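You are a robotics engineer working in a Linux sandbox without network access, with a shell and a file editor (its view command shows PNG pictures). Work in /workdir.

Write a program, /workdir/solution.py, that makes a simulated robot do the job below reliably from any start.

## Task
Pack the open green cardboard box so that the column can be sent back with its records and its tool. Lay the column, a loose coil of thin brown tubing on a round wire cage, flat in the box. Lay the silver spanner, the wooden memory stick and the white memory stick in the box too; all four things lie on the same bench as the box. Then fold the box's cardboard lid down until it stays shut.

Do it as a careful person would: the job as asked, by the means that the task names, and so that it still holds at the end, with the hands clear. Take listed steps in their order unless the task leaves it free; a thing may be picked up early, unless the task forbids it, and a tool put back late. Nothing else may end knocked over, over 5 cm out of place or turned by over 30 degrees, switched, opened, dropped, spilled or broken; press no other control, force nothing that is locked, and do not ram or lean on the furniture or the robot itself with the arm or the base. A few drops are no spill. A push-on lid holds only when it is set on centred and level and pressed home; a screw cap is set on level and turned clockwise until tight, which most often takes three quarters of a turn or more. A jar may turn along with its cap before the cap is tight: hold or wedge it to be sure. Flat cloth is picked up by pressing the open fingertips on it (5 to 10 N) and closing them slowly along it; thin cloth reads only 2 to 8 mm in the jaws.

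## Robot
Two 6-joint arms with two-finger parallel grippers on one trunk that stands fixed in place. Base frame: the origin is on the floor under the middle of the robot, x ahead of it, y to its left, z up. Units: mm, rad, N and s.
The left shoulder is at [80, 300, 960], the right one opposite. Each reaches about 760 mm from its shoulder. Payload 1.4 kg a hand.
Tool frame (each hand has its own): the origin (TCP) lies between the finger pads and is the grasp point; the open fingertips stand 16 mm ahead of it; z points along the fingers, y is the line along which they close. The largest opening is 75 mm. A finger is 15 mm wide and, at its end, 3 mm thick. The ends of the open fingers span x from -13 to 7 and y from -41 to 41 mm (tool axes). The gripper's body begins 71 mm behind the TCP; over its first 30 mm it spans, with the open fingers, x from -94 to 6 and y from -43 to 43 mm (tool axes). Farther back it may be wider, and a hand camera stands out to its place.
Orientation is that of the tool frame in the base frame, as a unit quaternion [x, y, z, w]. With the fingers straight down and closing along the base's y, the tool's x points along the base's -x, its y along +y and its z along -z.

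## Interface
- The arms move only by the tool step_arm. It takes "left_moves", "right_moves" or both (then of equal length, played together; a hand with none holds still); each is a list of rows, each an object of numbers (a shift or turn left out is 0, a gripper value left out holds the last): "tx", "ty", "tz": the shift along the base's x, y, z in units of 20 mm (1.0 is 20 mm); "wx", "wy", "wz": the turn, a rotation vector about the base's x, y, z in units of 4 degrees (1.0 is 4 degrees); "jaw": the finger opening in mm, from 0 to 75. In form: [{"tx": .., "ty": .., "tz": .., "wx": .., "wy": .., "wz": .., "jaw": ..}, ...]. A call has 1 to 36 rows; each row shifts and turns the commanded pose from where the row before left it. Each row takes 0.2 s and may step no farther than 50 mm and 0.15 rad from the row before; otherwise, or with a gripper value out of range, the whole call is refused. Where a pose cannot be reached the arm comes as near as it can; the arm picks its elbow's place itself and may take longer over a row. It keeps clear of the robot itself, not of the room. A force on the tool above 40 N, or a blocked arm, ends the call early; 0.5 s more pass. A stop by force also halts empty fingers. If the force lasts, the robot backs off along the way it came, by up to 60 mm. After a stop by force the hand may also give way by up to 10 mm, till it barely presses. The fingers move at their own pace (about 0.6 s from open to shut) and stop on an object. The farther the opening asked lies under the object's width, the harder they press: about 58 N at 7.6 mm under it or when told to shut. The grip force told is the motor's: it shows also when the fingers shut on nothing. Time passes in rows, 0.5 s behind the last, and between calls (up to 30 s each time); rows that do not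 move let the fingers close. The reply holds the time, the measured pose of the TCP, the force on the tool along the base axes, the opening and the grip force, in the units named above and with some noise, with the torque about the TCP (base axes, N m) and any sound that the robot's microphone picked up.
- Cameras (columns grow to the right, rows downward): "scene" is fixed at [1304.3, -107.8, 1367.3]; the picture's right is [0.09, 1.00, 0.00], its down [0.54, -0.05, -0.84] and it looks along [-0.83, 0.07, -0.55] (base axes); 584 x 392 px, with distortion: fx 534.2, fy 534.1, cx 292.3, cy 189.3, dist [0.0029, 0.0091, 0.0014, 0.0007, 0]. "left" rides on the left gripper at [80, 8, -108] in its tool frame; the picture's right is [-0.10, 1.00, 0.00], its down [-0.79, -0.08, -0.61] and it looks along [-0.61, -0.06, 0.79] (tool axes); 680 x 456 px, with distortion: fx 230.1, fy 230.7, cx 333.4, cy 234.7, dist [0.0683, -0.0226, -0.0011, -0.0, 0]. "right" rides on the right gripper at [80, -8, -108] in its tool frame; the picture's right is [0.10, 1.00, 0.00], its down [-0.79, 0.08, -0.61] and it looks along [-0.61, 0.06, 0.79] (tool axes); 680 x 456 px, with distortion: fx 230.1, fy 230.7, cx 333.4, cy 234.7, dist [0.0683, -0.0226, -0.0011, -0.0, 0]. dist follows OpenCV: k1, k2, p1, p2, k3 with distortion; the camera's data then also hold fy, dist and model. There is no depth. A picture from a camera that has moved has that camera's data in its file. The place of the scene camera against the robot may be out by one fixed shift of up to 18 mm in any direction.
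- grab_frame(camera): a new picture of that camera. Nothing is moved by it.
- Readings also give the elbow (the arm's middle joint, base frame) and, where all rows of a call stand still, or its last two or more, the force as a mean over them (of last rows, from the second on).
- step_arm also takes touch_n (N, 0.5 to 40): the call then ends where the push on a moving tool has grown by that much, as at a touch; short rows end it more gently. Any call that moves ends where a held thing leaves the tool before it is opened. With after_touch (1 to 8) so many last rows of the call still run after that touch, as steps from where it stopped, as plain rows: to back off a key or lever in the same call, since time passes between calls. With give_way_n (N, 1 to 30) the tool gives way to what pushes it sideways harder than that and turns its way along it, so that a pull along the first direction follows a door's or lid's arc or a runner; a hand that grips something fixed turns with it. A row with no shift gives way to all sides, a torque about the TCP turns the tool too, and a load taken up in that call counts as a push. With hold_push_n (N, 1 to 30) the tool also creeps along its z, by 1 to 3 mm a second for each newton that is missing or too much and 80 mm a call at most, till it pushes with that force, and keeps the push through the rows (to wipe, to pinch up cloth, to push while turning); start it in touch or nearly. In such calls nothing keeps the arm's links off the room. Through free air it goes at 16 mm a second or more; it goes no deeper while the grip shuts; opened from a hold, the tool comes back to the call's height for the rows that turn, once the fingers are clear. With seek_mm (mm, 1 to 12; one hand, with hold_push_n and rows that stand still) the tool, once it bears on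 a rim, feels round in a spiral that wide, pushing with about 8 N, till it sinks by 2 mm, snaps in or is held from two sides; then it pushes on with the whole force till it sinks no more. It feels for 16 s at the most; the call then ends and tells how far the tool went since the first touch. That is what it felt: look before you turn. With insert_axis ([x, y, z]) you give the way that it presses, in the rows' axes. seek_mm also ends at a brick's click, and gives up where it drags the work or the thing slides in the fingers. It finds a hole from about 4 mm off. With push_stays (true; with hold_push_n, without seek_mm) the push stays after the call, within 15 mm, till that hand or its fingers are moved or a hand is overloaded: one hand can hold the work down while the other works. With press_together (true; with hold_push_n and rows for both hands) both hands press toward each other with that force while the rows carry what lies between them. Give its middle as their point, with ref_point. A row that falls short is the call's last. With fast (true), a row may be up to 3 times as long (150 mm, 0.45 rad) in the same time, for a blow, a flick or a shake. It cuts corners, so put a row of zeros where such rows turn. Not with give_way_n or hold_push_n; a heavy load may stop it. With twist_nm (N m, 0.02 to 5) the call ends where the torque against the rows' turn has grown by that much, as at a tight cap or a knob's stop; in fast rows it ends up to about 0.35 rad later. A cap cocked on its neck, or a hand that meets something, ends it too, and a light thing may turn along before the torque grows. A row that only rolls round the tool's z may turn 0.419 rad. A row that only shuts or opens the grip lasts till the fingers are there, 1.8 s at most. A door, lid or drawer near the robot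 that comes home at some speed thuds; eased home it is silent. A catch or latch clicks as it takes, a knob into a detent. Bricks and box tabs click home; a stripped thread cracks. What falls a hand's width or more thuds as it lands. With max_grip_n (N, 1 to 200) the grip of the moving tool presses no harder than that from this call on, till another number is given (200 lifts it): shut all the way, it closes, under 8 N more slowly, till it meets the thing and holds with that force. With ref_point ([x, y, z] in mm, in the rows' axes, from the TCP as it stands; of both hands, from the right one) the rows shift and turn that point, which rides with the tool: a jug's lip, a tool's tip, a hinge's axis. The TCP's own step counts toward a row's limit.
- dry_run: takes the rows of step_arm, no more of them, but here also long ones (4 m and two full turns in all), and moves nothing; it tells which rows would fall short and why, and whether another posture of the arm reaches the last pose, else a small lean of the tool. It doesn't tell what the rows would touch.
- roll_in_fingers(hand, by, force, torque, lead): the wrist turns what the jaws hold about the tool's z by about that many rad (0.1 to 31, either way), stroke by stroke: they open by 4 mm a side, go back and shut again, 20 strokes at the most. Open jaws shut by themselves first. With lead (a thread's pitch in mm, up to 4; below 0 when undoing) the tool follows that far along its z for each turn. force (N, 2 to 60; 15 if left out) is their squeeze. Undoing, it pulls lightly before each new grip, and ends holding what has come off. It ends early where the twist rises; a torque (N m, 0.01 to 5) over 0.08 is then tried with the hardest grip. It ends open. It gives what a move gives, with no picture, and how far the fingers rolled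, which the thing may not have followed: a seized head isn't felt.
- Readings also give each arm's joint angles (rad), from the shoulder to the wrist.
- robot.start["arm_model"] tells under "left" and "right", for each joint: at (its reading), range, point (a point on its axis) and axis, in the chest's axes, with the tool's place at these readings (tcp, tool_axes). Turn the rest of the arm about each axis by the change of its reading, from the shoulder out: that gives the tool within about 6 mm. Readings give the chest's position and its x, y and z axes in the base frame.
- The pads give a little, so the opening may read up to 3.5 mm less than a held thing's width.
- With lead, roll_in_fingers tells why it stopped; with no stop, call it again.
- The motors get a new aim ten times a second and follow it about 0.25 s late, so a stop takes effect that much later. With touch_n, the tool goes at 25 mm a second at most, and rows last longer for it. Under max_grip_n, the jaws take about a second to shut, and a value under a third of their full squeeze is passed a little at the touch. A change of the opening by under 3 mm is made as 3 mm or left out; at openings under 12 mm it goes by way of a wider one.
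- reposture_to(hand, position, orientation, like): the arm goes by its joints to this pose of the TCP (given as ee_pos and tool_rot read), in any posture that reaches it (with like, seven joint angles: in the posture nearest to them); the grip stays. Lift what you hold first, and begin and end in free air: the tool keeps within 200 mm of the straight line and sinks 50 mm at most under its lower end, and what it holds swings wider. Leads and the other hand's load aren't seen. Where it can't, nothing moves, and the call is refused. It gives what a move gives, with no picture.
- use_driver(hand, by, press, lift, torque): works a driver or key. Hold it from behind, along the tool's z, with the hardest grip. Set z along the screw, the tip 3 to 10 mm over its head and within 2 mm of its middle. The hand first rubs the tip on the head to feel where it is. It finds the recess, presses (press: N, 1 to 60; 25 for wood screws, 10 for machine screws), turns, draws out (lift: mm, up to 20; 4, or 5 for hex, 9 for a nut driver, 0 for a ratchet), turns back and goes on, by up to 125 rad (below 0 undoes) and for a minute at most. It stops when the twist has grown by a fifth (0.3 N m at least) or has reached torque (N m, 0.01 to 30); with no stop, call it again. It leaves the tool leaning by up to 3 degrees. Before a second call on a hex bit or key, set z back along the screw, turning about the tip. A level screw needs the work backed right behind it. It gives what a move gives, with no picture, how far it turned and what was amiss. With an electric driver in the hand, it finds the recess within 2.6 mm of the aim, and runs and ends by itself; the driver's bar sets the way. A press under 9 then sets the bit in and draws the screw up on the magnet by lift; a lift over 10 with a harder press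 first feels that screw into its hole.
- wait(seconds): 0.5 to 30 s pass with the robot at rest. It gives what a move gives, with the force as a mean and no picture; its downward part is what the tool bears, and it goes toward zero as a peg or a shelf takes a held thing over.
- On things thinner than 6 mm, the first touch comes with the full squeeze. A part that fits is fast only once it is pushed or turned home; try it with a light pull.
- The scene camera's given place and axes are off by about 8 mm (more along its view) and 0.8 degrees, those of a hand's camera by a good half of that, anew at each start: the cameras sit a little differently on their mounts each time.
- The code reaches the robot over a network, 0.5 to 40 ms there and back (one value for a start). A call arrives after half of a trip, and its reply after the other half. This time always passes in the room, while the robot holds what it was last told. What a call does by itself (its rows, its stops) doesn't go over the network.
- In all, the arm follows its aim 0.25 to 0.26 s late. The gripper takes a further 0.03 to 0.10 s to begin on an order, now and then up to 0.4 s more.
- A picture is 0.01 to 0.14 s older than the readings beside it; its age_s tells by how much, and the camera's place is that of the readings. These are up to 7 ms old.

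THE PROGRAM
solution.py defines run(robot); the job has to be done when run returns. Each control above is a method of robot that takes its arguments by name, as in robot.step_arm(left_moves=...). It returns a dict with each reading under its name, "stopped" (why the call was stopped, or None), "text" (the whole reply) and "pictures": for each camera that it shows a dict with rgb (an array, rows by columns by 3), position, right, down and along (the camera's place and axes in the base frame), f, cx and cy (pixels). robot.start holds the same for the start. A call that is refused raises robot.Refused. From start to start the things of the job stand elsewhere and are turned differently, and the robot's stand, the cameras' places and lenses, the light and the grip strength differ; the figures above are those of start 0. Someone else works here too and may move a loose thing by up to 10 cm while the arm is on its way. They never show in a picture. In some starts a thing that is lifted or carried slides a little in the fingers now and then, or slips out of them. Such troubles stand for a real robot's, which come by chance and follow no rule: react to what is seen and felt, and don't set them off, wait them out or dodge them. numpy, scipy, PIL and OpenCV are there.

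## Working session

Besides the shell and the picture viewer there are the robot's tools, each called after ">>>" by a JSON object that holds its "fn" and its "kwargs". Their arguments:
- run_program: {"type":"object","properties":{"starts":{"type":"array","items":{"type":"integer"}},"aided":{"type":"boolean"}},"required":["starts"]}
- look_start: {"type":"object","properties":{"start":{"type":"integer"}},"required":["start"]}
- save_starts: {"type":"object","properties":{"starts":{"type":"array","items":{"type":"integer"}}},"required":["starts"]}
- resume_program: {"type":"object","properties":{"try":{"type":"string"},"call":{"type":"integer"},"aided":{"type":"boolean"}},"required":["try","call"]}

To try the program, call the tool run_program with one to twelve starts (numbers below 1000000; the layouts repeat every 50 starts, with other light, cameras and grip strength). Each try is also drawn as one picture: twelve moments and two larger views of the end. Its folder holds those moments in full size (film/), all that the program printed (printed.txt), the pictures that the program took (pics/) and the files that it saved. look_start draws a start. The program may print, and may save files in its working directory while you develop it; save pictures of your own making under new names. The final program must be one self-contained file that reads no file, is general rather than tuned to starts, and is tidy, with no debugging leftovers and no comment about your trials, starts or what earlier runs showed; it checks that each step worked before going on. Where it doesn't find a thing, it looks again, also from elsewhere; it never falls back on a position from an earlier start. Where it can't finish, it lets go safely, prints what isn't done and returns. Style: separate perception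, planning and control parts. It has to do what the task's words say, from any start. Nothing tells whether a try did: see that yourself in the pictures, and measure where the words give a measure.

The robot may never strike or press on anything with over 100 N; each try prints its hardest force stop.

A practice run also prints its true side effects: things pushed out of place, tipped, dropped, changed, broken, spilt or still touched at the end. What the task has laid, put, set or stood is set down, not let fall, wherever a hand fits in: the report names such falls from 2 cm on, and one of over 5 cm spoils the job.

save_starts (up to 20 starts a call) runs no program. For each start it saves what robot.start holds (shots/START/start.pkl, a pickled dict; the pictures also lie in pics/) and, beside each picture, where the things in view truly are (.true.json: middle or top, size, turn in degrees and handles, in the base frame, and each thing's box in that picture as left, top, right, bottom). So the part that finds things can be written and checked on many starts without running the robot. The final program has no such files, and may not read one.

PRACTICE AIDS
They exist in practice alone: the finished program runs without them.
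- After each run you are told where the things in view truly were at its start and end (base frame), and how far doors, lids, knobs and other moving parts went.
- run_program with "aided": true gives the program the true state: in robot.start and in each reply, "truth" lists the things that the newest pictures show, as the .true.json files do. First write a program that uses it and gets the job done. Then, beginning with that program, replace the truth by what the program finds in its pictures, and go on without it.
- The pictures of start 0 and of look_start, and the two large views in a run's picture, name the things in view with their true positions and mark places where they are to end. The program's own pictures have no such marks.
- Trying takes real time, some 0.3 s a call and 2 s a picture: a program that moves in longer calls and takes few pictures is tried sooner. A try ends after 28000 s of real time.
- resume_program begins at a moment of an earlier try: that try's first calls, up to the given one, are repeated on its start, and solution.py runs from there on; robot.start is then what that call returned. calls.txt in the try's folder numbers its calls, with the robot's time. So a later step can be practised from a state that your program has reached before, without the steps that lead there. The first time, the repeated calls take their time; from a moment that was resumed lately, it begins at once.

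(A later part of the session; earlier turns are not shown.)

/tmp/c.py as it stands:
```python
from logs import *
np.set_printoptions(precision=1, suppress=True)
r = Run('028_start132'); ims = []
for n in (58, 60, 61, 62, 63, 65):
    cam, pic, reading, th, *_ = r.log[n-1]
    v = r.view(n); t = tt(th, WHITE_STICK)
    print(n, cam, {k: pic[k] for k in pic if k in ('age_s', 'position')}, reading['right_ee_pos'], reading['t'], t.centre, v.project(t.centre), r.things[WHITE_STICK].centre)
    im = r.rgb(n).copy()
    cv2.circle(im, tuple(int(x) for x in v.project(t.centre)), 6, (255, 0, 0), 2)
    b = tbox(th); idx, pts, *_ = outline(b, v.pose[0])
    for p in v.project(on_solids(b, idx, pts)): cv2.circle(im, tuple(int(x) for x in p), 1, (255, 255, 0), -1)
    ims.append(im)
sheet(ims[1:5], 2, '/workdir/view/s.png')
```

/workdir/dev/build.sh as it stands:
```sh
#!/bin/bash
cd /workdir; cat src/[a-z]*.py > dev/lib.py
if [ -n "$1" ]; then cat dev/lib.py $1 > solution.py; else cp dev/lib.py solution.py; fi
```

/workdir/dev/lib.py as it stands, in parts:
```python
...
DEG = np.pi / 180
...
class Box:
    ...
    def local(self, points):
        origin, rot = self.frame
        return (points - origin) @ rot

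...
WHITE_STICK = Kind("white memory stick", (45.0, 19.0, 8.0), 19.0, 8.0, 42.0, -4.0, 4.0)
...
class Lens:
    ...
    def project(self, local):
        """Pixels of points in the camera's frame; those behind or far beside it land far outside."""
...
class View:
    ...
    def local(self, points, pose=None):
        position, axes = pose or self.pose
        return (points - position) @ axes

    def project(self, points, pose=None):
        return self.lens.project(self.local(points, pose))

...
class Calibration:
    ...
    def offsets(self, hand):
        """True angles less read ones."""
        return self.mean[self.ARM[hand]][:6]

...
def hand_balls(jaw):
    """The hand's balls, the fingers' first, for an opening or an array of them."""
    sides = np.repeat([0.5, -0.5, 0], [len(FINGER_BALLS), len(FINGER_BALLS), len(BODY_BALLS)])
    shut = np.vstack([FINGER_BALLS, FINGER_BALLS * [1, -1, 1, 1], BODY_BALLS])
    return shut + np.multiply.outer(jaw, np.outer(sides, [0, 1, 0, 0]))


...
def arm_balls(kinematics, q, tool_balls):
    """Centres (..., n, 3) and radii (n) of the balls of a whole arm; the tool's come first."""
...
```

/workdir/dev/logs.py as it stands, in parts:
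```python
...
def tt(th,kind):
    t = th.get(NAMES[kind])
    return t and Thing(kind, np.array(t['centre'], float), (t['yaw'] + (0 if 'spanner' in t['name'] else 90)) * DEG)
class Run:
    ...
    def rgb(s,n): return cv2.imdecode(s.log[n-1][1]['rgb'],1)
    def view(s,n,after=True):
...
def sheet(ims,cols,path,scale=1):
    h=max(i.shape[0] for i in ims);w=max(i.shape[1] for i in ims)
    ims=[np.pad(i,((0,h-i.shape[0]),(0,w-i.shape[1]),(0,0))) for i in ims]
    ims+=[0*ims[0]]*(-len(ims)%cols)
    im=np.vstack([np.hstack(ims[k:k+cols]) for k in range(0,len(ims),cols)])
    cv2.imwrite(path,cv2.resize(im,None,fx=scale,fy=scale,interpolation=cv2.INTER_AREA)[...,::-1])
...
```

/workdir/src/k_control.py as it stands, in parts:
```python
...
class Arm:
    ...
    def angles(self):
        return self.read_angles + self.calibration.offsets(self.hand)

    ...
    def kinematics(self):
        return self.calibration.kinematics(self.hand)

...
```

View /workdir/view/s.png

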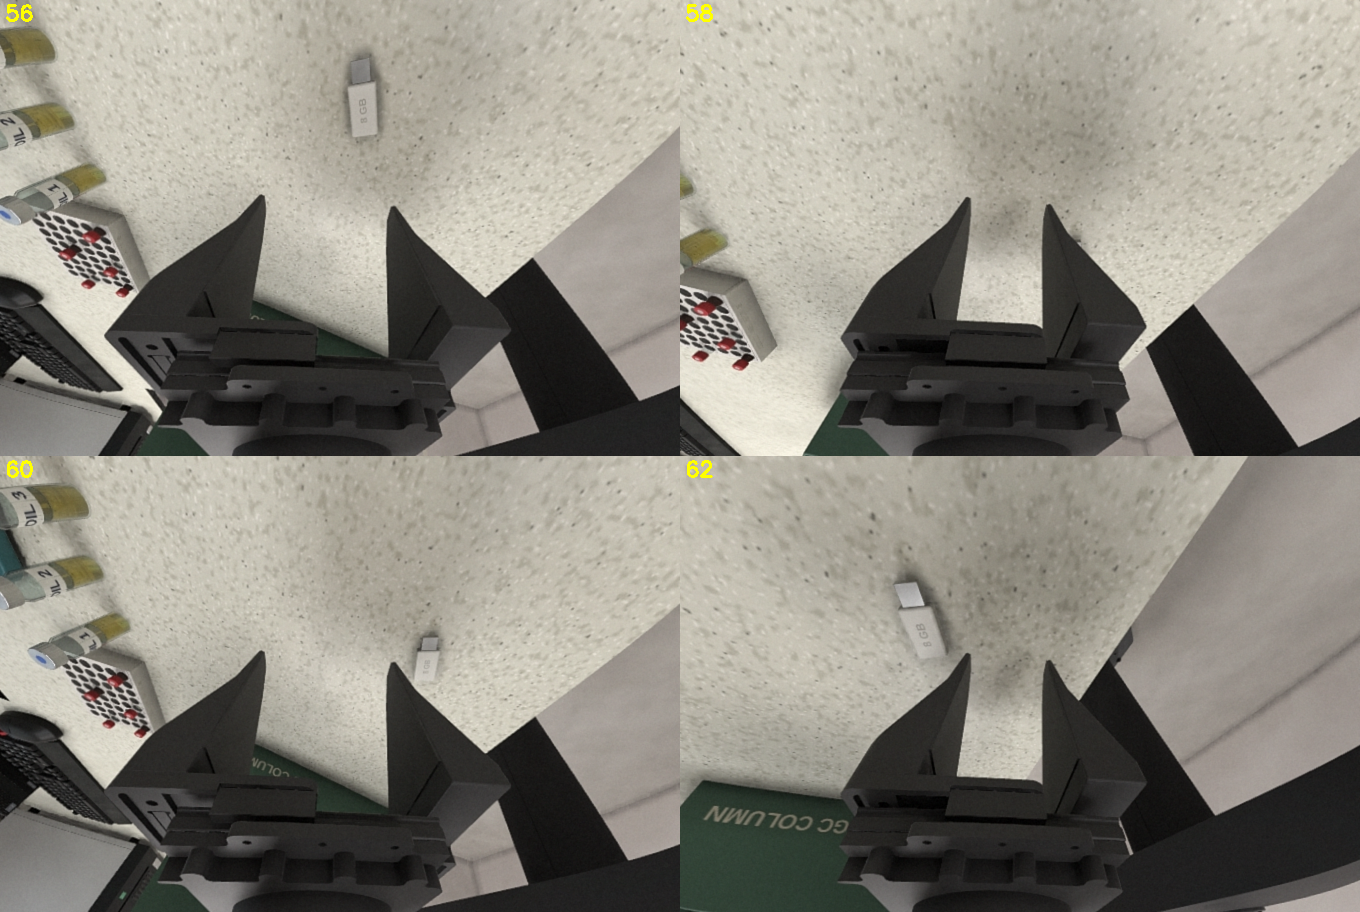

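```bash
cd /workdir/dev && cp /tmp/c.py c_tmp.py && python c_tmp.py
```

```text
58 right {'position': array([ 601.7, -462.9,  906.1]), 'age_s': 0.038} [576.3, -389.7, 797.3] 272.6 [ 496. -339.  754.] [394.1 269.7] [ 576.7 -402.5  754. ]
60 right {'position': array([ 606.9, -443.7,  941.2]), 'age_s': 0.048} [591.0, -354.1, 843.2] 275.2 [ 496. -339.  754.] [431.  208.8] [ 576.7 -402.5  754. ]
61 scene {'position': array([1013.2,   36.7, 1705.7]), 'age_s': 0.036} [504.8, -334.2, 807.3] 278.9 [ 496. -339.  754.] [121.8 225. ] [ 502.5 -342.4  754. ]
62 right {'position': array([ 536.8, -418.6,  908. ]), 'age_s': 0.045} [504.8, -334.2, 807.3] 278.9 [ 496. -339.  754.] [337.4 176.9] [ 502.5 -342.4  754. ]
63 scene {'position': array([1013.2,   36.7, 1705.7]), 'age_s': 0.049} [351.0, -431.9, 965.4] 286.8 [ 496. -339.  754.] [121.8 225. ] [ 502.5 -342.4  754. ]
65 right {'position': array([ 262. , -482.5, 1052.4]), 'age_s': 0.04} [351.0, -431.9, 965.4] 286.8 [ 496. -339.  754.] [354.3 197.5] [ 502.5 -342.4  754. ]
```

View /workdir/view/s.png

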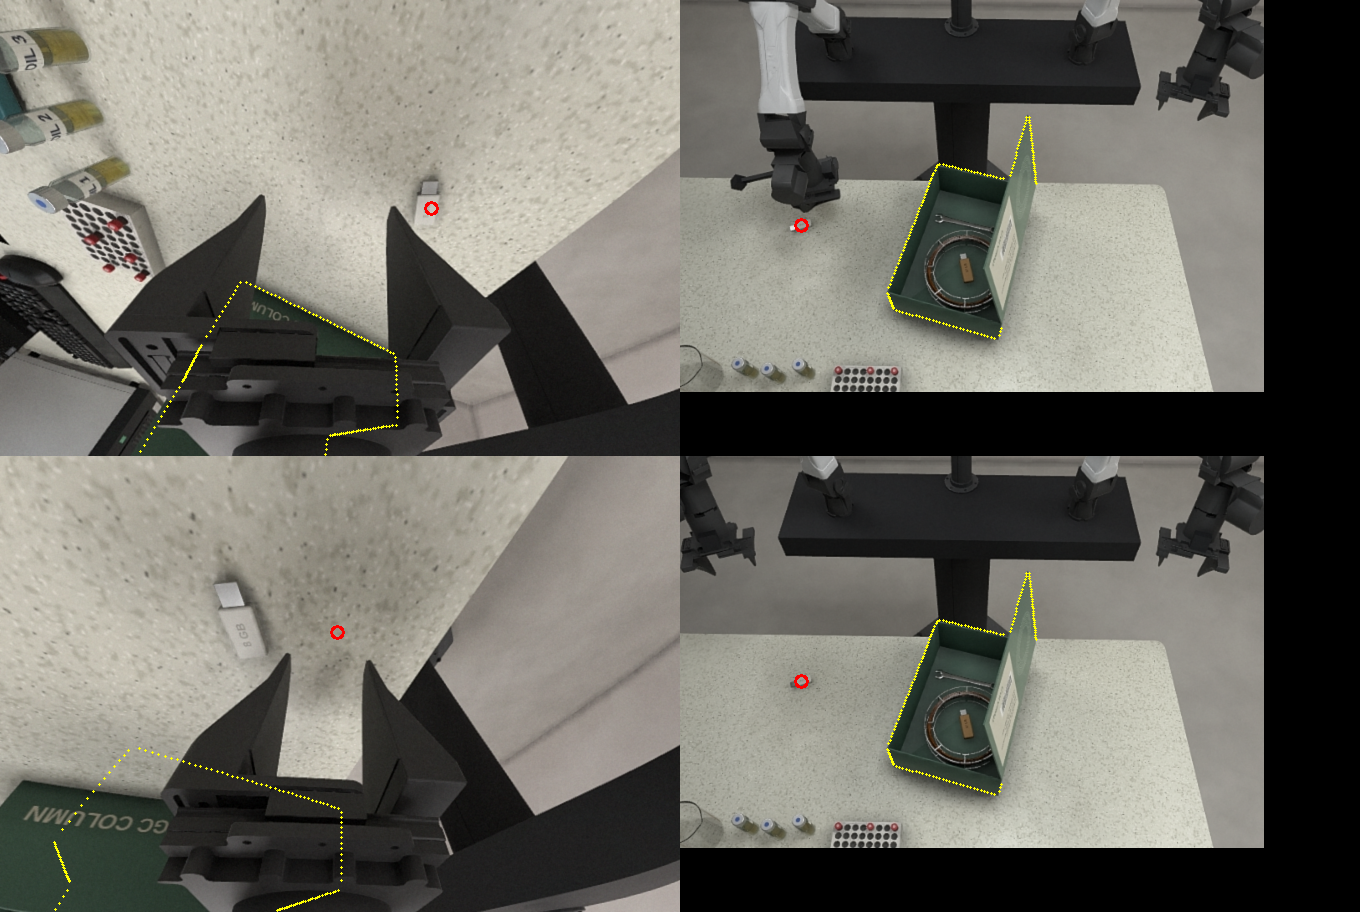

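```bash
cd /workdir/dev && cat > c_tmp.py <<'EOF'
from logs import *
np.set_printoptions(precision=2, suppress=True)
r = Run('028_start132'); ims = []
for n in (56, 58, 60, 62, 67, 69):
    cam, pic, reading, th, *_ = r.log[n-1]
    v = r.view(n); t = tt(th, WHITE_STICK)
    print(n, cam, reading['right_joint angles'], reading['right_tool_rot'], v.angles['right'] / DEG, 'model', v.project(t.centre), 'told', v.project(t.centre, v.told), reading['right_moment'], reading['right_ft_force'])
for n in (57, 61):
    v = r.view(n); im = cv2.resize(r.rgb(n), None, fx=3, fy=3, interpolation=cv2.INTER_CUBIC)
    C = r.E.calibration; kin = C.kinematics('right'); q = v.angles['right'] + C.offsets('right')
    c, rad = arm_balls(kin, q, hand_balls(v.jaws['right']))
    for p, rr, l in zip(v.project(c), rad, v.local(c)): cv2.circle(im, tuple(int(x * 3 + 1) for x in p), int(3 * rr * v.lens.focal[0] / l[2]), (255, 255, 0), 1)
    ims.append(im[150:800, 50:750])
sheet(ims, 2, '/workdir/view/s.png')
EOF
python c_tmp.py
```

```text
56 right [-0.035, 1.154, 0.0, 0.616, 1.358, 1.492, -1.749] [0.756, -0.654, -0.019, -0.034] [  -1.91   66.12   21.64   91.41   -4.37 -100.11] model [368.9  116.53] told [371.77 113.59] [0.0, -0.02, -0.06] [2.8, 0.7, -0.4]
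58 right [-0.08, 1.203, 0.0, 0.682, 1.288, 1.604, -1.833] [0.768, -0.639, -0.003, 0.022] [  -4.45   68.77   25.72   87.26    2.02 -104.86] model [394.13 269.7 ] told [399.65 264.32] [0.03, 0.08, -0.06] [7.6, 0.0, 0.8]
60 right [-0.061, 1.148, 0.0, 0.59, 1.36, 1.445, -1.801] [0.764, -0.642, -0.019, -0.064] [  -3.37   65.74   20.15   91.51   -7.08 -103.11] model [431.05 208.82] told [433.28 202.81] [-0.02, -0.01, 0.03] [9.9, -1.3, 0.4]
62 right [-0.01, 0.867, 0.0, 1.271, 1.105, 1.489, -1.787] [0.773, -0.631, -0.065, -0.001] [  -0.44   48.93   59.72   76.95   -4.57 -102.26] model [337.39 176.86] told [339.24 176.16] [0.04, -0.04, -0.02] [-0.9, -0.3, -0.6]
67 right [-0.152, 0.867, 0.0, 1.175, 1.166, 1.649, 1.009] [0.547, 0.836, -0.05, -0.015] [-8.77 49.71 53.54 80.65  4.51 57.75] model [354.68 153.61] told [354.25 177.74] [0.03, 0.03, 0.03] [-7.4, 0.1, -0.8]
69 right [-0.15, 0.944, 0.0, 1.141, 1.108, 1.599, 0.946] [0.521, 0.853, -0.023, -0.018] [-8.62 54.14 51.61 77.3   1.56 54.12] model [333.47 172.54] told [331.83 193.15] [-0.06, -0.05, 0.01] [-10.8, 1.5, 0.8]
```

View /workdir/view/s.png

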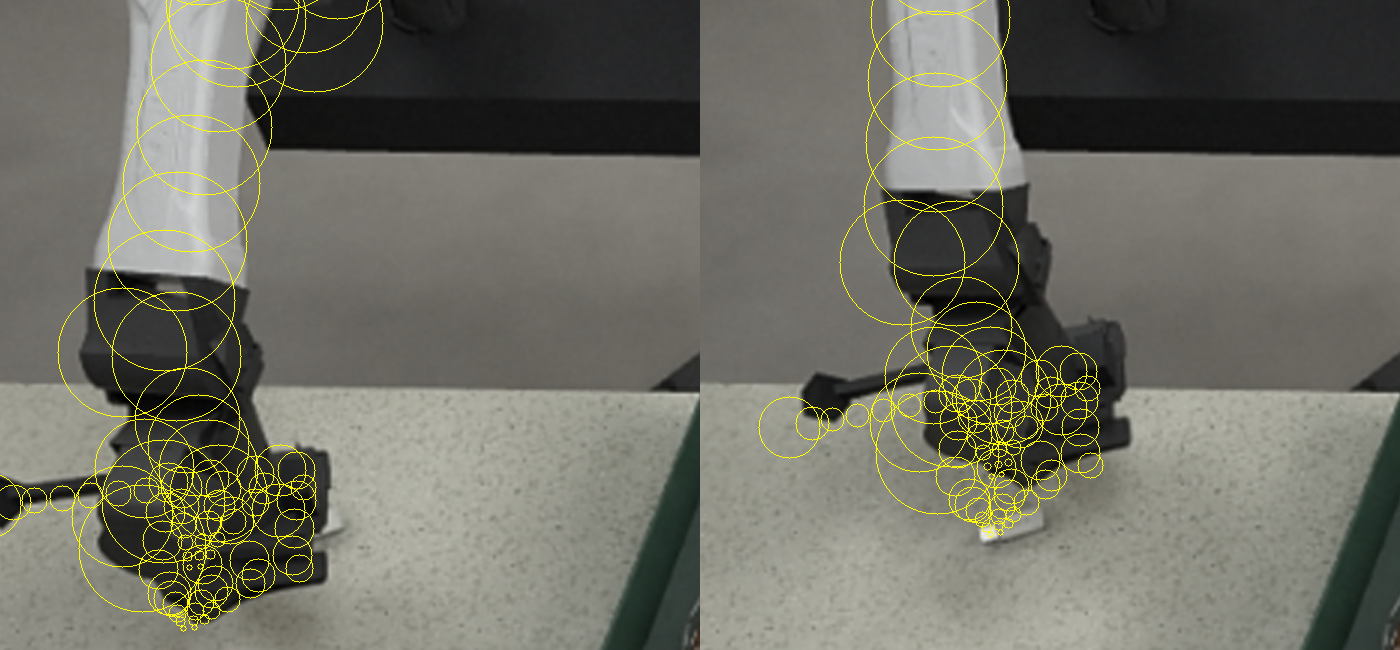

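```bash
cd /workdir && cat > solution.py <<'EOF'
def run(robot):
    for k in range(3):
        r = robot.grab_frame(camera="right")
        print(r["t"] if "t" in r else "", r["pictures"]["right"]["age_s"], r.get("right_joint angles"))
    r = robot.wait(seconds=0.5)
    print(r["t"], r["right_joint angles"])
    robot.grab_frame(camera="right")
EOF
```

```text
(no output)
```

>>> {"fn": "resume_program", "kwargs": {"try": "028_start132", "call": 168}}

```text
start 132: the program ran to its end; ended at 280 s after 5 calls; force stops 0; side effects: column box was pushed out of place; picture: runs/034_start132/film.png
truly, at the start (base frame, mm): capillary column middle [479.0, 383.0, 767.0], turned -20.0 degrees; column box top [588.0, 25.0, 753.0], turned 20.0 degrees; wooden memory stick middle [392.0, -172.0, 755.0], turned 178.0 degrees; white memory stick middle [569.0, -394.0, 754.0], turned -156.0 degrees; 10 mm spanner middle [473.0, -273.0, 753.0], turned -144.0 degrees; column box lid middle [558.0, 108.0, 955.0], turned to 79.9 degrees (shut 0.0, open 100.0); column box middle [588.0, 25.0, 799.0], turned 20.0 degrees; headspace cap middle [805.0, -260.0, 821.0], turned -90.0 degrees; headspace cap middle [805.0, -364.0, 821.0], turned -90.0 degrees; headspace cap middle [813.0, -312.0, 821.0], turned -90.0 degrees; headspace vial middle [805.0, -260.0, 787.0], turned -90.0 degrees; headspace vial middle [805.0, -364.0, 787.0], turned -90.0 degrees; headspace vial middle [813.0, -312.0, 787.0], turned -90.0 degrees; vial cap middle [804.0, -200.0, 782.0], turned -90.0 degrees; vial cap middle [804.0, -143.0, 782.0], turned -90.0 degrees
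truly, at the end (base frame, mm): capillary column middle [603.0, 25.0, 771.0], turned 0.0 degrees; column box top [565.0, 24.0, 753.0], turned -15.0 degrees; wooden memory stick middle [592.0, 24.0, 759.0], turned 103.0 degrees; white memory stick middle [496.0, -339.0, 754.0], turned -158.0 degrees; 10 mm spanner middle [487.0, 22.0, 757.0], turned -104.0 degrees; column box lid middle [588.0, 110.0, 955.0], turned to 79.8 degrees (shut 0.0, open 100.0); headspace vial middle [805.0, -364.0, 787.0], turned -90.0 degrees; headspace cap middle [805.0, -364.0, 821.0], turned -90.0 degrees; headspace vial middle [805.0, -260.0, 787.0], turned -90.0 degrees; headspace vial middle [813.0, -312.0, 787.0], turned -90.0 degrees; headspace cap middle [805.0, -260.0, 821.0], turned -90.0 degrees; headspace cap middle [813.0, -312.0, 821.0], turned -90.0 degrees; vial cap middle [804.0, -200.0, 782.0], turned -90.0 degrees; column box middle [565.0, 24.0, 799.0], turned -15.0 degrees; lab beaker middle [815.0, -450.0, 797.0], turned -90.0 degrees; vial cap middle [804.0, -143.0, 782.0], turned -90.0 degrees
truly, parts that move: column box lid turns from 0 (shut) to 100 (open) degrees: 79.9 at the start, 79.4 to 79.9 on the way, 79.8 at the end
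 0.025 None
 0.022 None
 0.042 None
280.0 [-0.009, 0.869, 0.0, 1.272, 1.121, 1.492, -1.784]
```

```bash
cd /workdir && dev/build.sh dev/dbg.py && wc -l solution.py && cat src/k_control.py
```

```text
2402 solution.py
# ======================================================================================
# Control
# ======================================================================================

TRAIL = np.array([0.15, 0.8, 0.45, 0.33, 0.3, 0.3]) * DEG       # how far a moving joint trails its aim
ROW_KEYS, ROW_UNITS = ("tx", "ty", "tz", "wx", "wy", "wz"), np.repeat([20.0, 4 * DEG], 3)
ROW_LIMITS, CALL_ROWS = (48.0, 0.145), 36
SLOW, FAST = 6.0, 28.0                                          # mm a row
HELD_UP = 24.0                                                  # so far off its path, the hand has met something


class Setback(Exception):
    """A step did not work; it may at another try."""


class Link:
    """The robot and its latest reading."""

    def __init__(self, robot):
        self.robot, self.reading = robot, robot.start

    def picture(self, camera):
        return self.robot.grab_frame(camera=camera)["pictures"][camera]

    def step(self, hand, rows, **options):
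        """Plays rows; gives the reason why they were stopped, or None."""
        try:
            self.reading = self.robot.step_arm(**{hand + "_moves": rows}, **options)
        except self.robot.Refused as refusal:
            raise Setback(f"a move was refused: {refusal}") from refusal
        return self.reading["stopped"]

    def fell_short(self, hand):
        """Whether a row of the last call fell short; no later row has then been played."""
        return f"{hand} hand out of reach" in self.reading["text"]


class Arm:
    """Moves one arm along paths of true joint angles, and makes up for the lag of its soft joints."""

    def __init__(self, hand, link, calibration):
        self.hand, self.link, self.calibration = hand, link, calibration
        self.nominal = calibration.nominal[hand]
        self.start_anew()

    def start_anew(self):
        self.aim = read_pose(self.link.reading, self.hand)      # the pose that the robot has been told
        self.wanted = self.read_angles                          # the read angles that this is meant to bring
        self.way, self.bias = np.zeros(6), np.zeros(6)          # each joint's last direction, and its lasting error
        self.came_from = self.read_angles                       # the read angles before the last move

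    @property
    def read_angles(self):
        return self.nominal.inverse(*read_pose(self.link.reading, self.hand))[0]

    @property
    def angles(self):
        return self.read_angles + self.calibration.offsets(self.hand)

    @property
    def kinematics(self):
        return self.calibration.kinematics(self.hand)

    @property
    def pose(self):
        return self.kinematics.forward(self.angles)

    @property
    def goal(self):
        return self.wanted + self.calibration.offsets(self.hand)

    @property
    def goal_pose(self):
        return self.kinematics.forward(self.goal)

    @property
    def jaw(self):
        return self.link.reading[self.hand + "_gripper_width"]

    @property
    def miss(self):
        """From where the TCP should be to where it is."""
        return self.nominal.forward(self.read_angles)[0] - self.nominal.forward(self.wanted)[0]

    def play(self, rows, **options):
        """Whether the robot could do what the rows ask."""
        stopped = self.link.step(self.hand, rows, **options)
        if stopped:
            self.start_anew()
            raise Setback(f"the {self.hand} arm was {stopped}")
        return not self.link.fell_short(self.hand)

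    def send(self, path, jaws=None):
        """Plays a row for each of the path's points; a row that would be too long is split."""
        rows, aim, way, wanted = [], self.aim, self.way, self.wanted
        self.came_from = self.read_angles
        for k, q in enumerate(path - self.calibration.offsets(self.hand)):
            way, wanted = np.clip(way + (q - wanted) / TRAIL, -1, 1), q
            lead = np.clip(q + way * TRAIL + self.bias, self.nominal.low + 0.01, self.nominal.high - 0.01)
            p, rot = self.nominal.forward(lead)
            step = np.array([p - aim[0], log_rot(rot @ aim[1].T)])
            parts = int(np.max(np.linalg.norm(step, axis=1) / ROW_LIMITS)) + 1
            row = dict(zip(ROW_KEYS, (step.ravel() / ROW_UNITS / parts).tolist()))
            rows += [row if jaws is None else dict(row, jaw=float(np.clip(jaws[k], 0, WIDE_OPEN)))] * parts
            aim = p, rot
        for first in range(0, len(rows), CALL_ROWS):
            if not self.play(rows[first:first + CALL_ROWS]):
                self.start_anew()
                raise Setback(f"the {self.hand} arm has fallen short")
        self.aim, self.way, self.wanted = aim, way, wanted

    def correct(self):
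        """Leads each joint against its error. Unless it has just overshot, that goes first into taking up its play."""
        change = 0.6 * (self.wanted - self.read_angles)
        overshot = (self.read_angles - self.came_from) * np.sign(change) < -0.1 * DEG
        way = np.where(overshot, self.way, np.clip(self.way + change / TRAIL, -1, 1))
        self.way, self.bias = way, np.clip(self.bias + change - (way - self.way) * TRAIL, -2 * DEG, 2 * DEG)

    def relent(self):
        """Takes the aim back to where the hand is. If that moves the hand on, it was the reckoned aim that was off."""
        self.wanted, self.way, self.bias = self.read_angles, np.zeros(6), np.zeros(6)
        self.send(self.goal[None])
        if np.linalg.norm(self.miss) > HELD_UP / 2:
            self.start_anew()

    def follow(self, path, pace, jaws=None, correcting=True):
        """Follows a path at a pace given for each point; the slower it goes, the more often it is corrected."""
        path = np.vstack([self.goal, path])
        pace = np.broadcast_to(pace, len(path) - 1)
        p, rot = self.kinematics.forward(path)
        shifts = np.linalg.norm(np.diff(p, axis=0), axis=1)
        turns = np.linalg.norm(log_rot(rot[1:] @ transposed(rot[:-1])), axis=1)
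        time = np.r_[0, np.cumsum(np.maximum(shifts / pace, turns / np.minimum(pace / 160, 0.1)) + 1e-6)]      # in rows
        at = np.linspace(0, time[-1], int(time[-1]) + 2)[1:]
        points = np.column_stack([np.interp(at, time, joint) for joint in path.T])
        calls = np.cumsum(1 / np.interp(np.interp(at, time[1:], pace), (SLOW, 14, 22), (3, 5, 34))).astype(int)
        for call in np.unique(calls):
            self.send(points[calls == call], None if jaws is None else np.interp(at[calls == call], time[1:], jaws))
            if correcting and np.linalg.norm(self.miss) > HELD_UP:
                self.relent()
                raise Setback(f"the {self.hand} arm is held up")
            if correcting:
                self.correct()

    def glide(self, pose, pace=SLOW, correcting=True):
        """Moves the TCP along a straight line."""
        p, rot = self.goal_pose
        shares = np.linspace(0, 1, 21)[1:, None]
        path, room = self.kinematics.solve(p + shares * (pose[0] - p), exp_rot(shares * log_rot(pose[1] @ rot.T)) @ rot)
        if room.min() < -0.03:
            raise Setback(f"a place is out of the {self.hand} arm's reach")
        self.follow(path, pace, correcting=correcting)

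    def settle(self, within=2.0):
        for _ in range(4):
            if np.linalg.norm(self.miss) > within:
                self.send(self.goal[None])
                self.correct()

    def touch_down(self, pose, beyond):
        """Comes to a pose at which the hand or its load meets the ground, and leans on that a little."""
        self.glide((pose[0] + 7 * way_out(pose[1]), pose[1]))
        self.settle()
        self.glide(pose, 4, correcting=False)
        self.glide((pose[0] - beyond * UP, pose[1]), 4, correcting=False)
        if self.miss[2] > beyond + 1.5:                         # friction may hold it above the ground
            self.glide((pose[0] - (beyond + 4) * UP, pose[1]), 4, correcting=False)

    def open(self, opening, **options):
        """Sets the opening. Where the wrist is twisted off its aim, the robot gives that twist up meanwhile."""
        if not self.play([{"jaw": float(opening)}], **options):
            self.aim = self.aim[0], read_pose(self.link.reading, self.hand)[1]

    def grip(self, force):
        self.open(0, max_grip_n=force)
```

```bash
cd /workdir && cat src/m_job.py
```

```text
# ======================================================================================
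# The job
# ======================================================================================

ATTEMPTS = 6
GRIP_FORCE, EMPTY_JAW = 30.0, 1.2
MOVED_AT_MOST = 120.0                   # so far from where it was last seen is a thing looked for first
PLAIN_LIKENESS = 0.58                   # what is seen less plainly gets a close look before the box is moved for it
HOPELESS = 70.0                         # the cost of a stage from which on the hand does not fit in
SIDES, OTHER = {"left": 1, "right": -1}, {"left": "right", "right": "left"}
SEEK_ORDER = (COLUMN, WOODEN_STICK, SPANNER, WHITE_STICK)       # the plainest first: what is known is not mistaken
LOOKOUTS = ((420, 130), (620, 330), (400, 400), (680, 130), (560, 500))     # x, and y toward the hand's side
WHOLE_HAND = np.array([(-10, 0, -15, 45), (-44, 0, -80, 65), (-44, 0, -150, 45), (70, 0, -114, 35)], float)


class Unfinished(Exception):
    """The job cannot be finished."""


class Job:
    def __init__(self, robot):
        self.rng = np.random.default_rng(0)
        self.link, self.eyes = Link(robot), Eyes(robot.start)
        self.arms = {hand: Arm(hand, self.link, self.eyes.calibration) for hand in HANDS}
        self.front = 0.0                        # the x of the bench's edge
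        self.things, self.loads = {}, {}        # things that lie somewhere, by kind; things that are held, by hand
        self.mistaken = []                      # things that a close look did not find
        self.left_in_box = {}                   # for kinds that left the fingers in the box: whether they were set down
        self.handled = []                       # poses that the box may have come to since a hand last handled it
        self.way_home = np.zeros(4)             # what has to be added to the box's pose to undo its slides
        self.to_do = [f"the {kind.name} is not in the box" for kind in KINDS] + ["the lid is not shut"]
        self.remarks = []

    def run(self):
        self.persist(self.survey)
        for kind in KINDS[1:]:
            if kind not in self.things or self.things[kind].likeness < PLAIN_LIKENESS:
                self.persist(self.locate, kind)
        for kind in KINDS:
            self.persist(self.pack, kind)
            self.to_do.pop(0)
        self.persist(self.put_box_back)
        self.persist(self.shut_lid)
        self.to_do.pop(0)

    def give_up(self):
        """Leaves nothing in the hands, the box in its place and the arms out of the way."""
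        for step in (self.put_load_back, self.put_box_back):
            with suppress(Unfinished):
                self.persist(step)
        self.recover()

    def persist(self, step, *arguments):
        for _ in range(ATTEMPTS):
            try:
                return step(*arguments)
            except (Setback, ValueError) as setback:        # the latter from a fit or a plan that had nothing to go on
                reason = str(setback)
                print("Setback:", reason)
                self.recover()
        raise Unfinished(reason)

    # ---- what is where

    @property
    def box(self):
        return self.eyes.box

    @property
    def kinematics(self):
        return {hand: arm.kinematics for hand, arm in self.arms.items()}

    @property
    def world(self):
        return World(self.box, list(self.things.values()), self.front, Box(*astuple(self.box) + self.way_home))

    def body(self, hand, *jaws):
        other, load = self.arms[OTHER[hand]], self.loads.get(hand)
        other_balls = arm_balls(other.kinematics, other.angles, WHOLE_HAND)
        return Body(self.arms[hand].kinematics, self.world, jaws, load and load.balls, other_balls)

    def view(self, camera, picture=None):
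        loads = {hand: load.balls for hand, load in self.loads.items()}
        return self.eyes.view(camera, picture or self.link.picture(camera), self.link.reading, loads)

    def look_at_scene(self):
        """A view from the fixed camera, by which the box is followed."""
        view, before = self.view("scene"), self.world
        if not self.eyes.track_box(view, self.handled):
            raise Setback("the box is not to be seen")
        if self.handled:
            self.way_home[:3] += np.subtract(astuple(before.box), astuple(self.box))[:3]
        self.things, self.handled = {thing.kind: thing for thing in before.with_box(self.box).things}, []
        return view

    def look_from(self, hand):
        view = self.view(hand)
        self.eyes.follow_box(view)
        return view

    def spot(self, kind, views, area):
        """Looks for a thing in views; whether it was found."""
        world = self.world.without(kind)
        world.things += [thing for thing in self.mistaken if thing.kind is kind]
        thing = find_thing(kind, views, world, area, self.rng)
        if thing is not None:
            self.things[kind] = thing
        return thing is not None

    def spot_near(self, kind, views, reach):
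        return self.spot(kind, views, around(self.things[kind].centre, reach + kind.size[0] / 2))

    def survey(self):
        """Finds the box, learns from it how the arms and cameras truly stand, and finds the things."""
        views = [self.look_at_scene()] + [self.look_from(hand) for hand in HANDS]
        self.front = bench_front(views, self.box)
        for hand, arm in self.arms.items():
            earlier = [arm.angles]
            while len(earlier) < 3 or (len(earlier) < 6 and self.eyes.calibration.doubt(hand, arm.read_angles) > 2.5):
                points = self.box.world(corners(*[(-half, half) for half in BOX_HALF], [RIM_Z + 8]))
                views.append(self.peer(hand, points, 330, 30 * DEG, earlier=earlier))
                earlier.append(arm.angles)
            self.park(hand)
        views[0] = self.look_at_scene()
        for view in views:
            view.pose = self.eyes.calibration.camera_pose(view)
        self.front = bench_front(views, self.box)
        for kind in SEEK_ORDER:
            self.spot(kind, views, work_area(self.front))

    def peer(self, hand, points, distance, steepness=55 * DEG, near=None, earlier=()):
        """Brings a hand's camera to where it sees the points, and gives its view."""
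        arm, calibration = self.arms[hand], self.eyes.calibration
        self.park(OTHER[hand])
        mount, near = calibration.mount(hand, calibration.mean), arm.angles if near is None else near
        goal = plan_look(self.body(hand, WIDE_OPEN), mount, points, distance, steepness, near, earlier, self.rng)
        self.travel(hand, goal, WIDE_OPEN)
        self.look_at_scene()
        return self.look_from(hand)

    def inspect(self, kind, reach, hand=None, near=None):
        """Whether a close look, or one from another side, finds a thing within reach of where it should be."""
        thing, earlier = self.things[kind], []
        hand = hand or ("left" if thing.centre[1] > 0 else "right")
        points = thing_balls(kind)[:, :3] @ thing.frame[1].T + thing.centre + 5 * UP
        for distance in (170, 220):
            view = self.peer(hand, points, distance + kind.size[0] / 3, near=near, earlier=earlier)
            if self.spot_near(kind, [view], reach):
                return True
            earlier.append(self.arms[hand].angles)
        self.mistaken.append(self.things.pop(kind))
        return False

    def seek(self, kind):
        """Whether a thing is found: near where it was, else anywhere on the bench, else by a look from other places."""
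        views = [self.look_at_scene()] + [self.look_from(hand) for hand in HANDS]
        known = [each for each in SEEK_ORDER if each in self.things]
        loose = [each for each in known if each is kind or not self.box.holds(self.things[each].centre)]
        seen = [each for each in loose if self.spot_near(each, views, MOVED_AT_MOST)]
        if kind in seen or (kind in known and self.inspect(kind, MOVED_AT_MOST)):
            return True
        if self.spot(kind, views, work_area(self.front)):
            return True
        for hand in sorted(HANDS, reverse=kind is not COLUMN):
            for x, y in ((self.box.x, self.box.y * SIDES[hand]), *LOOKOUTS):
                points = corners((x - 50, x + 50), np.array([y - 50, y + 50]) * SIDES[hand], [FLOOR_Z + 5])
                if self.spot(kind, [self.peer(hand, points, 260)], work_area(self.front)):
                    return True
        self.mistaken.clear()
        return False

    def locate(self, kind):
        """Makes sure where a thing lies, so that neither a hand nor the box runs into it."""
        if not (self.seek(kind) and self.inspect(kind, 40)):
            raise Setback(f"the {kind.name} is not to be found")

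    # ---- moving about

    def travel(self, hand, goal, jaw=None, halt=False):
        """Brings an arm to joint angles, or with halt to the last roomy place before them; jaw is set on the way."""
        arm = self.arms[hand]
        body = self.body(hand, arm.jaw, jaw or arm.jaw)
        path = plan_path(body, arm.goal, goal, self.rng)
        if path is None:
            raise Setback(f"there is no free way for the {hand} arm")
        path = resample(path, 5)[1:]
        gaps = body.clearance(path)
        if halt:
            roomy = (gaps >= min(gaps.max(), 28)) & (arm.kinematics.forward(path)[0][:, 2] > RIM_Z - 10)
            path, gaps = (values[:np.flatnonzero(roomy).max(initial=0) + 1] for values in (path, gaps))
        jaws = None if jaw is None else np.where(np.arange(len(path)) < np.argmax(np.minimum(gaps, 50)), arm.jaw, jaw)
        arm.follow(path, np.clip(0.55 * ndimage.minimum_filter1d(gaps, 5), SLOW, FAST), jaws)

    def reach(self, hand, pose, jaw=None, halt=False):
        """Brings a hand to a pose, with the other one out of its way."""
        self.park(OTHER[hand])
        goal, room = self.arms[hand].kinematics.solve(*pose)
        if room < -0.02:
            raise Setback(f"a place is out of the {hand} arm's reach")
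        self.travel(hand, goal, jaw, halt)

    def approach(self, hand, pose, jaw=None):
        """Brings a hand near to a pose at the box, makes sure that the box has stayed, and gives the views."""
        before = self.box
        self.reach(hand, pose, jaw, halt=True)
        views = [self.look_at_scene(), self.look_from(hand)]
        if np.any(np.abs(np.subtract(astuple(before), astuple(self.box))) > [12, 12, 4 * DEG, 5 * DEG]):
            raise Setback("the box has been moved")
        return views

    def park(self, hand):
        arm, side = self.arms[hand], SIDES[hand]
        goal = arm.kinematics.inverse(np.array([340.0, 450 * side, 970]), tool_rotation(-0.35 * side, 0.25))[0]
        if sweep(goal - arm.goal) > 60:
            self.travel(hand, goal, None if hand in self.loads else WIDE_OPEN)

    def recover(self):
        """After a setback: notes what has left the fingers, and gets the empty hands out of the way."""
        for hand, arm in self.arms.items():
            with suppress(Setback):
                if hand in self.loads and arm.jaw < EMPTY_JAW:
                    self.release(hand)
                if arm.pose[0][2] < FLOOR_Z + CAGE_HEIGHT + 2 * FINGER_TIP:
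                    arm.glide(hover(arm.goal_pose))
                if hand not in self.loads:
                    self.park(hand)

    # ---- the things

    def pack(self, kind):
        """Gets a thing to lie in the box, from wherever it is. One that fell in is laid anew if it can be taken."""
        if not self.loads:
            if not self.seek(kind):
                if kind in self.left_in_box:
                    return self.remarks.append(f"The {kind.name} went into the box, but it is hidden there.")
                raise Setback(f"the {kind.name} is not to be found")
            inside = self.box.holds(self.things[kind].centre)
            if inside and self.left_in_box.get(kind):
                return self.check_packed(kind)
            self.check_open()
            if (inside or self.things[kind].likeness < PLAIN_LIKENESS) and not self.inspect(kind, 40):
                raise Setback(f"the {kind.name} is not where it was seen")
            slots = column_slots(self.kinematics, self.world, self.rng) if kind is COLUMN else {None: 0}
            stage = plan_stage(self.kinematics, self.world, kind, slots, self.rng)
            if inside and stage.cost > HOPELESS:
                return self.remarks.append(f"The {kind.name} fell into the box and lies where no hand fits in.")
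            if stage.box.lid > self.box.lid + 5 * DEG:
                self.swing_lid(stage.box.lid)
            self.slide_box(stage.box)
            self.pick(stage.hand, kind, stage.slot)
        hand, = self.loads
        self.lay(hand)
        return self.check_packed(kind, hand)

    def check_open(self):
        if self.box.shut:
            raise Unfinished("the lid has fallen shut")

    def check_packed(self, kind, hand=None):
        if not (self.inspect(kind, 40, hand) and self.box.holds(self.things[kind].centre)):
            raise Setback(f"the {kind.name} is not seen lying in the box")

    def release(self, hand, set_down=False):
        """Opens the fingers, and takes their load to lie below where it last was."""
        arm, load = self.arms[hand], self.loads.pop(hand)
        centre, rot = chained(arm.pose, load.hold)
        inside = self.box.holds(centre)
        centre[2] = (FLOOR_Z if inside else BENCH_Z) + load.kind.size[2] / 2
        self.things[load.kind] = Thing(load.kind, centre, np.arctan2(rot[1, 0], rot[0, 0]))
        self.left_in_box.pop(load.kind, None)
        if inside:
            self.left_in_box[load.kind] = set_down
        arm.open(min(max(arm.jaw, load.kind.grip_width) + RELEASE, WIDE_OPEN))

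    def aim_at(self, hand, kind, slot):
        """Brings the open hand over a thing and makes sure that it still lies there; gives the plan for it."""
        kinematics = self.arms[hand].kinematics
        plan = first = plan_transfer(kinematics, self.world, kind, self.rng, slot)
        for again in (False, True):
            before = self.things[kind]
            if not self.inspect(kind, 110, hand, kinematics.inverse(*hover(grasp_pose(before, plan.grasp)[0], 2))[0]):
                raise Setback(f"the {kind.name} is not where it was seen")
            thing = self.things[kind]
            plan = plan_transfer(kinematics, self.world, kind, self.rng, slot, plan)
            if plan.cost > first.cost + 15:
                raise Setback(f"the {kind.name} lies less handily than it did")
            self.reach(hand, hover(grasp_pose(thing, plan.grasp)[0]), grasp_opening(thing, plan.grasp))
            views = [self.look_at_scene(), self.look_from(hand)]
            error = misplacement(thing, views, self.world.without(kind), self.rng)
            if error is not None:
                across = turn(2, plan.grasp[0] - grasp_skew(thing, plan.grasp))[:, 1]   # this is seen best from here
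                self.things[kind] = replace(thing, centre=thing.centre + across * (across @ error))
            if error is not None or (again and np.linalg.norm(thing.centre - before.centre) < 10):
                return plan
        raise Setback(f"the {kind.name} keeps being moved")

    def pick(self, hand, kind, slot):
        arm, plan = self.arms[hand], self.aim_at(hand, kind, slot)
        pose, hold = grasp_pose(self.things[kind], plan.grasp)
        arm.glide(hover(pose))
        if kind is COLUMN:
            arm.glide(pose)
            arm.settle()
        else:
            arm.touch_down(pose, 6)
        arm.grip(GRIP_FORCE)
        if arm.jaw < EMPTY_JAW:
            raise Setback(f"the fingers have missed the {kind.name}")
        self.loads[hand] = Load(kind, hold, pose, plan.lay, slot)
        del self.things[kind]
        if not 0.7 * kind.grip_width < arm.jaw < kind.grip_width + 5:
            self.release(hand)
            raise Setback(f"the fingers have not got a good hold of the {kind.name}")
        arm.glide(hover(pose), 8)
        self.check_grip(hand)

    def check_grip(self, hand):
        if self.arms[hand].jaw < EMPTY_JAW:
            raise Setback(f"the {self.loads[hand].kind.name} has slipped out")

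    def lay(self, hand):
        arm, load = self.arms[hand], self.loads[hand]
        self.look_at_scene()
        self.check_open()
        load.lay = plan_lay(arm.kinematics, self.world, load, self.rng)
        views = self.approach(hand, hover(lay_pose(self.box, load.kind, load.hold, load.lay)[0]))
        self.check_grip(hand)
        if load.kind is COLUMN:
            load.hold = column_hold(views, arm.pose, load.hold)
            load.lay = plan_lay(arm.kinematics, self.world, load, self.rng)
        load.tried += (load.lay,)
        self.set_down(hand, lay_pose(self.box, load.kind, load.hold, load.lay)[0])

    def set_down(self, hand, pose):
        arm = self.arms[hand]
        self.reach(hand, hover(pose))
        self.check_grip(hand)
        arm.touch_down(pose, 3)
        self.release(hand, set_down=arm.jaw > EMPTY_JAW)
        arm.glide(hover(pose))

    def put_load_back(self):
        for hand, load in list(self.loads.items()):
            self.set_down(hand, load.source)

    # ---- the box and its lid

    def slide_box(self, goal):
        if np.hypot(goal.x - self.box.x, goal.y - self.box.y) > 15 or abs(goal.yaw - self.box.yaw) > 5 * DEG:
            for leg in plan_legs(self.kinematics, self.world, goal, self.rng)[0]:
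                self.slide_leg(*leg)

    def slide_leg(self, hand, grip, goal):
        arm, before = self.arms[hand], self.box
        self.approach(hand, chained(self.box.frame, grip), SLIDE_OPENING)
        self.reach(hand, chained(self.box.frame, grip), SLIDE_OPENING)
        arm.settle()
        try:
            arm.grip(GRIP_FORCE)
            frames = [between(self.box, goal, share).frame for share in np.linspace(0, 1, 30)[1:]]
            arm.follow(arm.kinematics.inverse(*chained(tuple(map(np.array, zip(*frames))), grip))[0], SLOW)
            arm.settle()
        finally:
            arm.open(SLIDE_OPENING)
            self.handled = [between(before, replace(goal, lid=before.lid), share) for share in (1, 0.5, 0)]
            self.look_at_scene()
        if np.hypot(goal.x - self.box.x, goal.y - self.box.y) > 30 or abs(goal.yaw - self.box.yaw) > 12 * DEG:
            raise Setback("the box has not come along")

    def put_box_back(self):
        for _ in range(3):
            self.look_at_scene()
            if np.hypot(*self.way_home[:2]) < 30 and abs(self.way_home[2]) < 15 * DEG:
                return
            self.slide_box(self.world.home)
        raise Setback("the box does not go back to its place")

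    def swing_lid(self, angle):
        before = self.box
        plans = {hand: plan_swing(arm.kinematics, self.world, angle, self.rng) for hand, arm in self.arms.items()}
        hand = min(plans, key=lambda each: plans[each][1])
        arm, choice = self.arms[hand], plans[hand][0]
        _, pose, jaw = swing_steps(self.box, angle, choice, 2)[0]
        self.approach(hand, backed_off(pose), jaw)
        _, poses, jaws = zip(*swing_steps(self.box, angle, choice, 40))
        self.reach(hand, backed_off(poses[0]), jaw)
        try:
            arm.glide(poses[0])
            arm.follow(arm.kinematics.inverse(*map(np.array, zip(*poses)))[0], 9, jaws)
            arm.settle()
        finally:
            arm.glide(backed_off(arm.goal_pose))
            self.handled = [replace(before, lid=angle if angle > before.lid else 0), before]
            self.look_at_scene()
        if abs(self.box.lid - angle) > 12 * DEG:
            raise Setback("the lid has not come along")

    def shut_lid(self):
        self.look_at_scene()
        if not self.box.shut:
            self.swing_lid(LID_LET_GO)
        for hand in HANDS:
            self.park(hand)
        self.look_at_scene()
        if self.box.lid > 2 * DEG:
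            raise Setback("the lid stands ajar")


def run(robot):
    job = Job(robot)
    try:
        job.run()
        print("The box is packed and shut.", *job.remarks)
    except Unfinished as reason:
        job.give_up()
        print(f"Not finished, as {reason}:", "; ".join(job.to_do))
```

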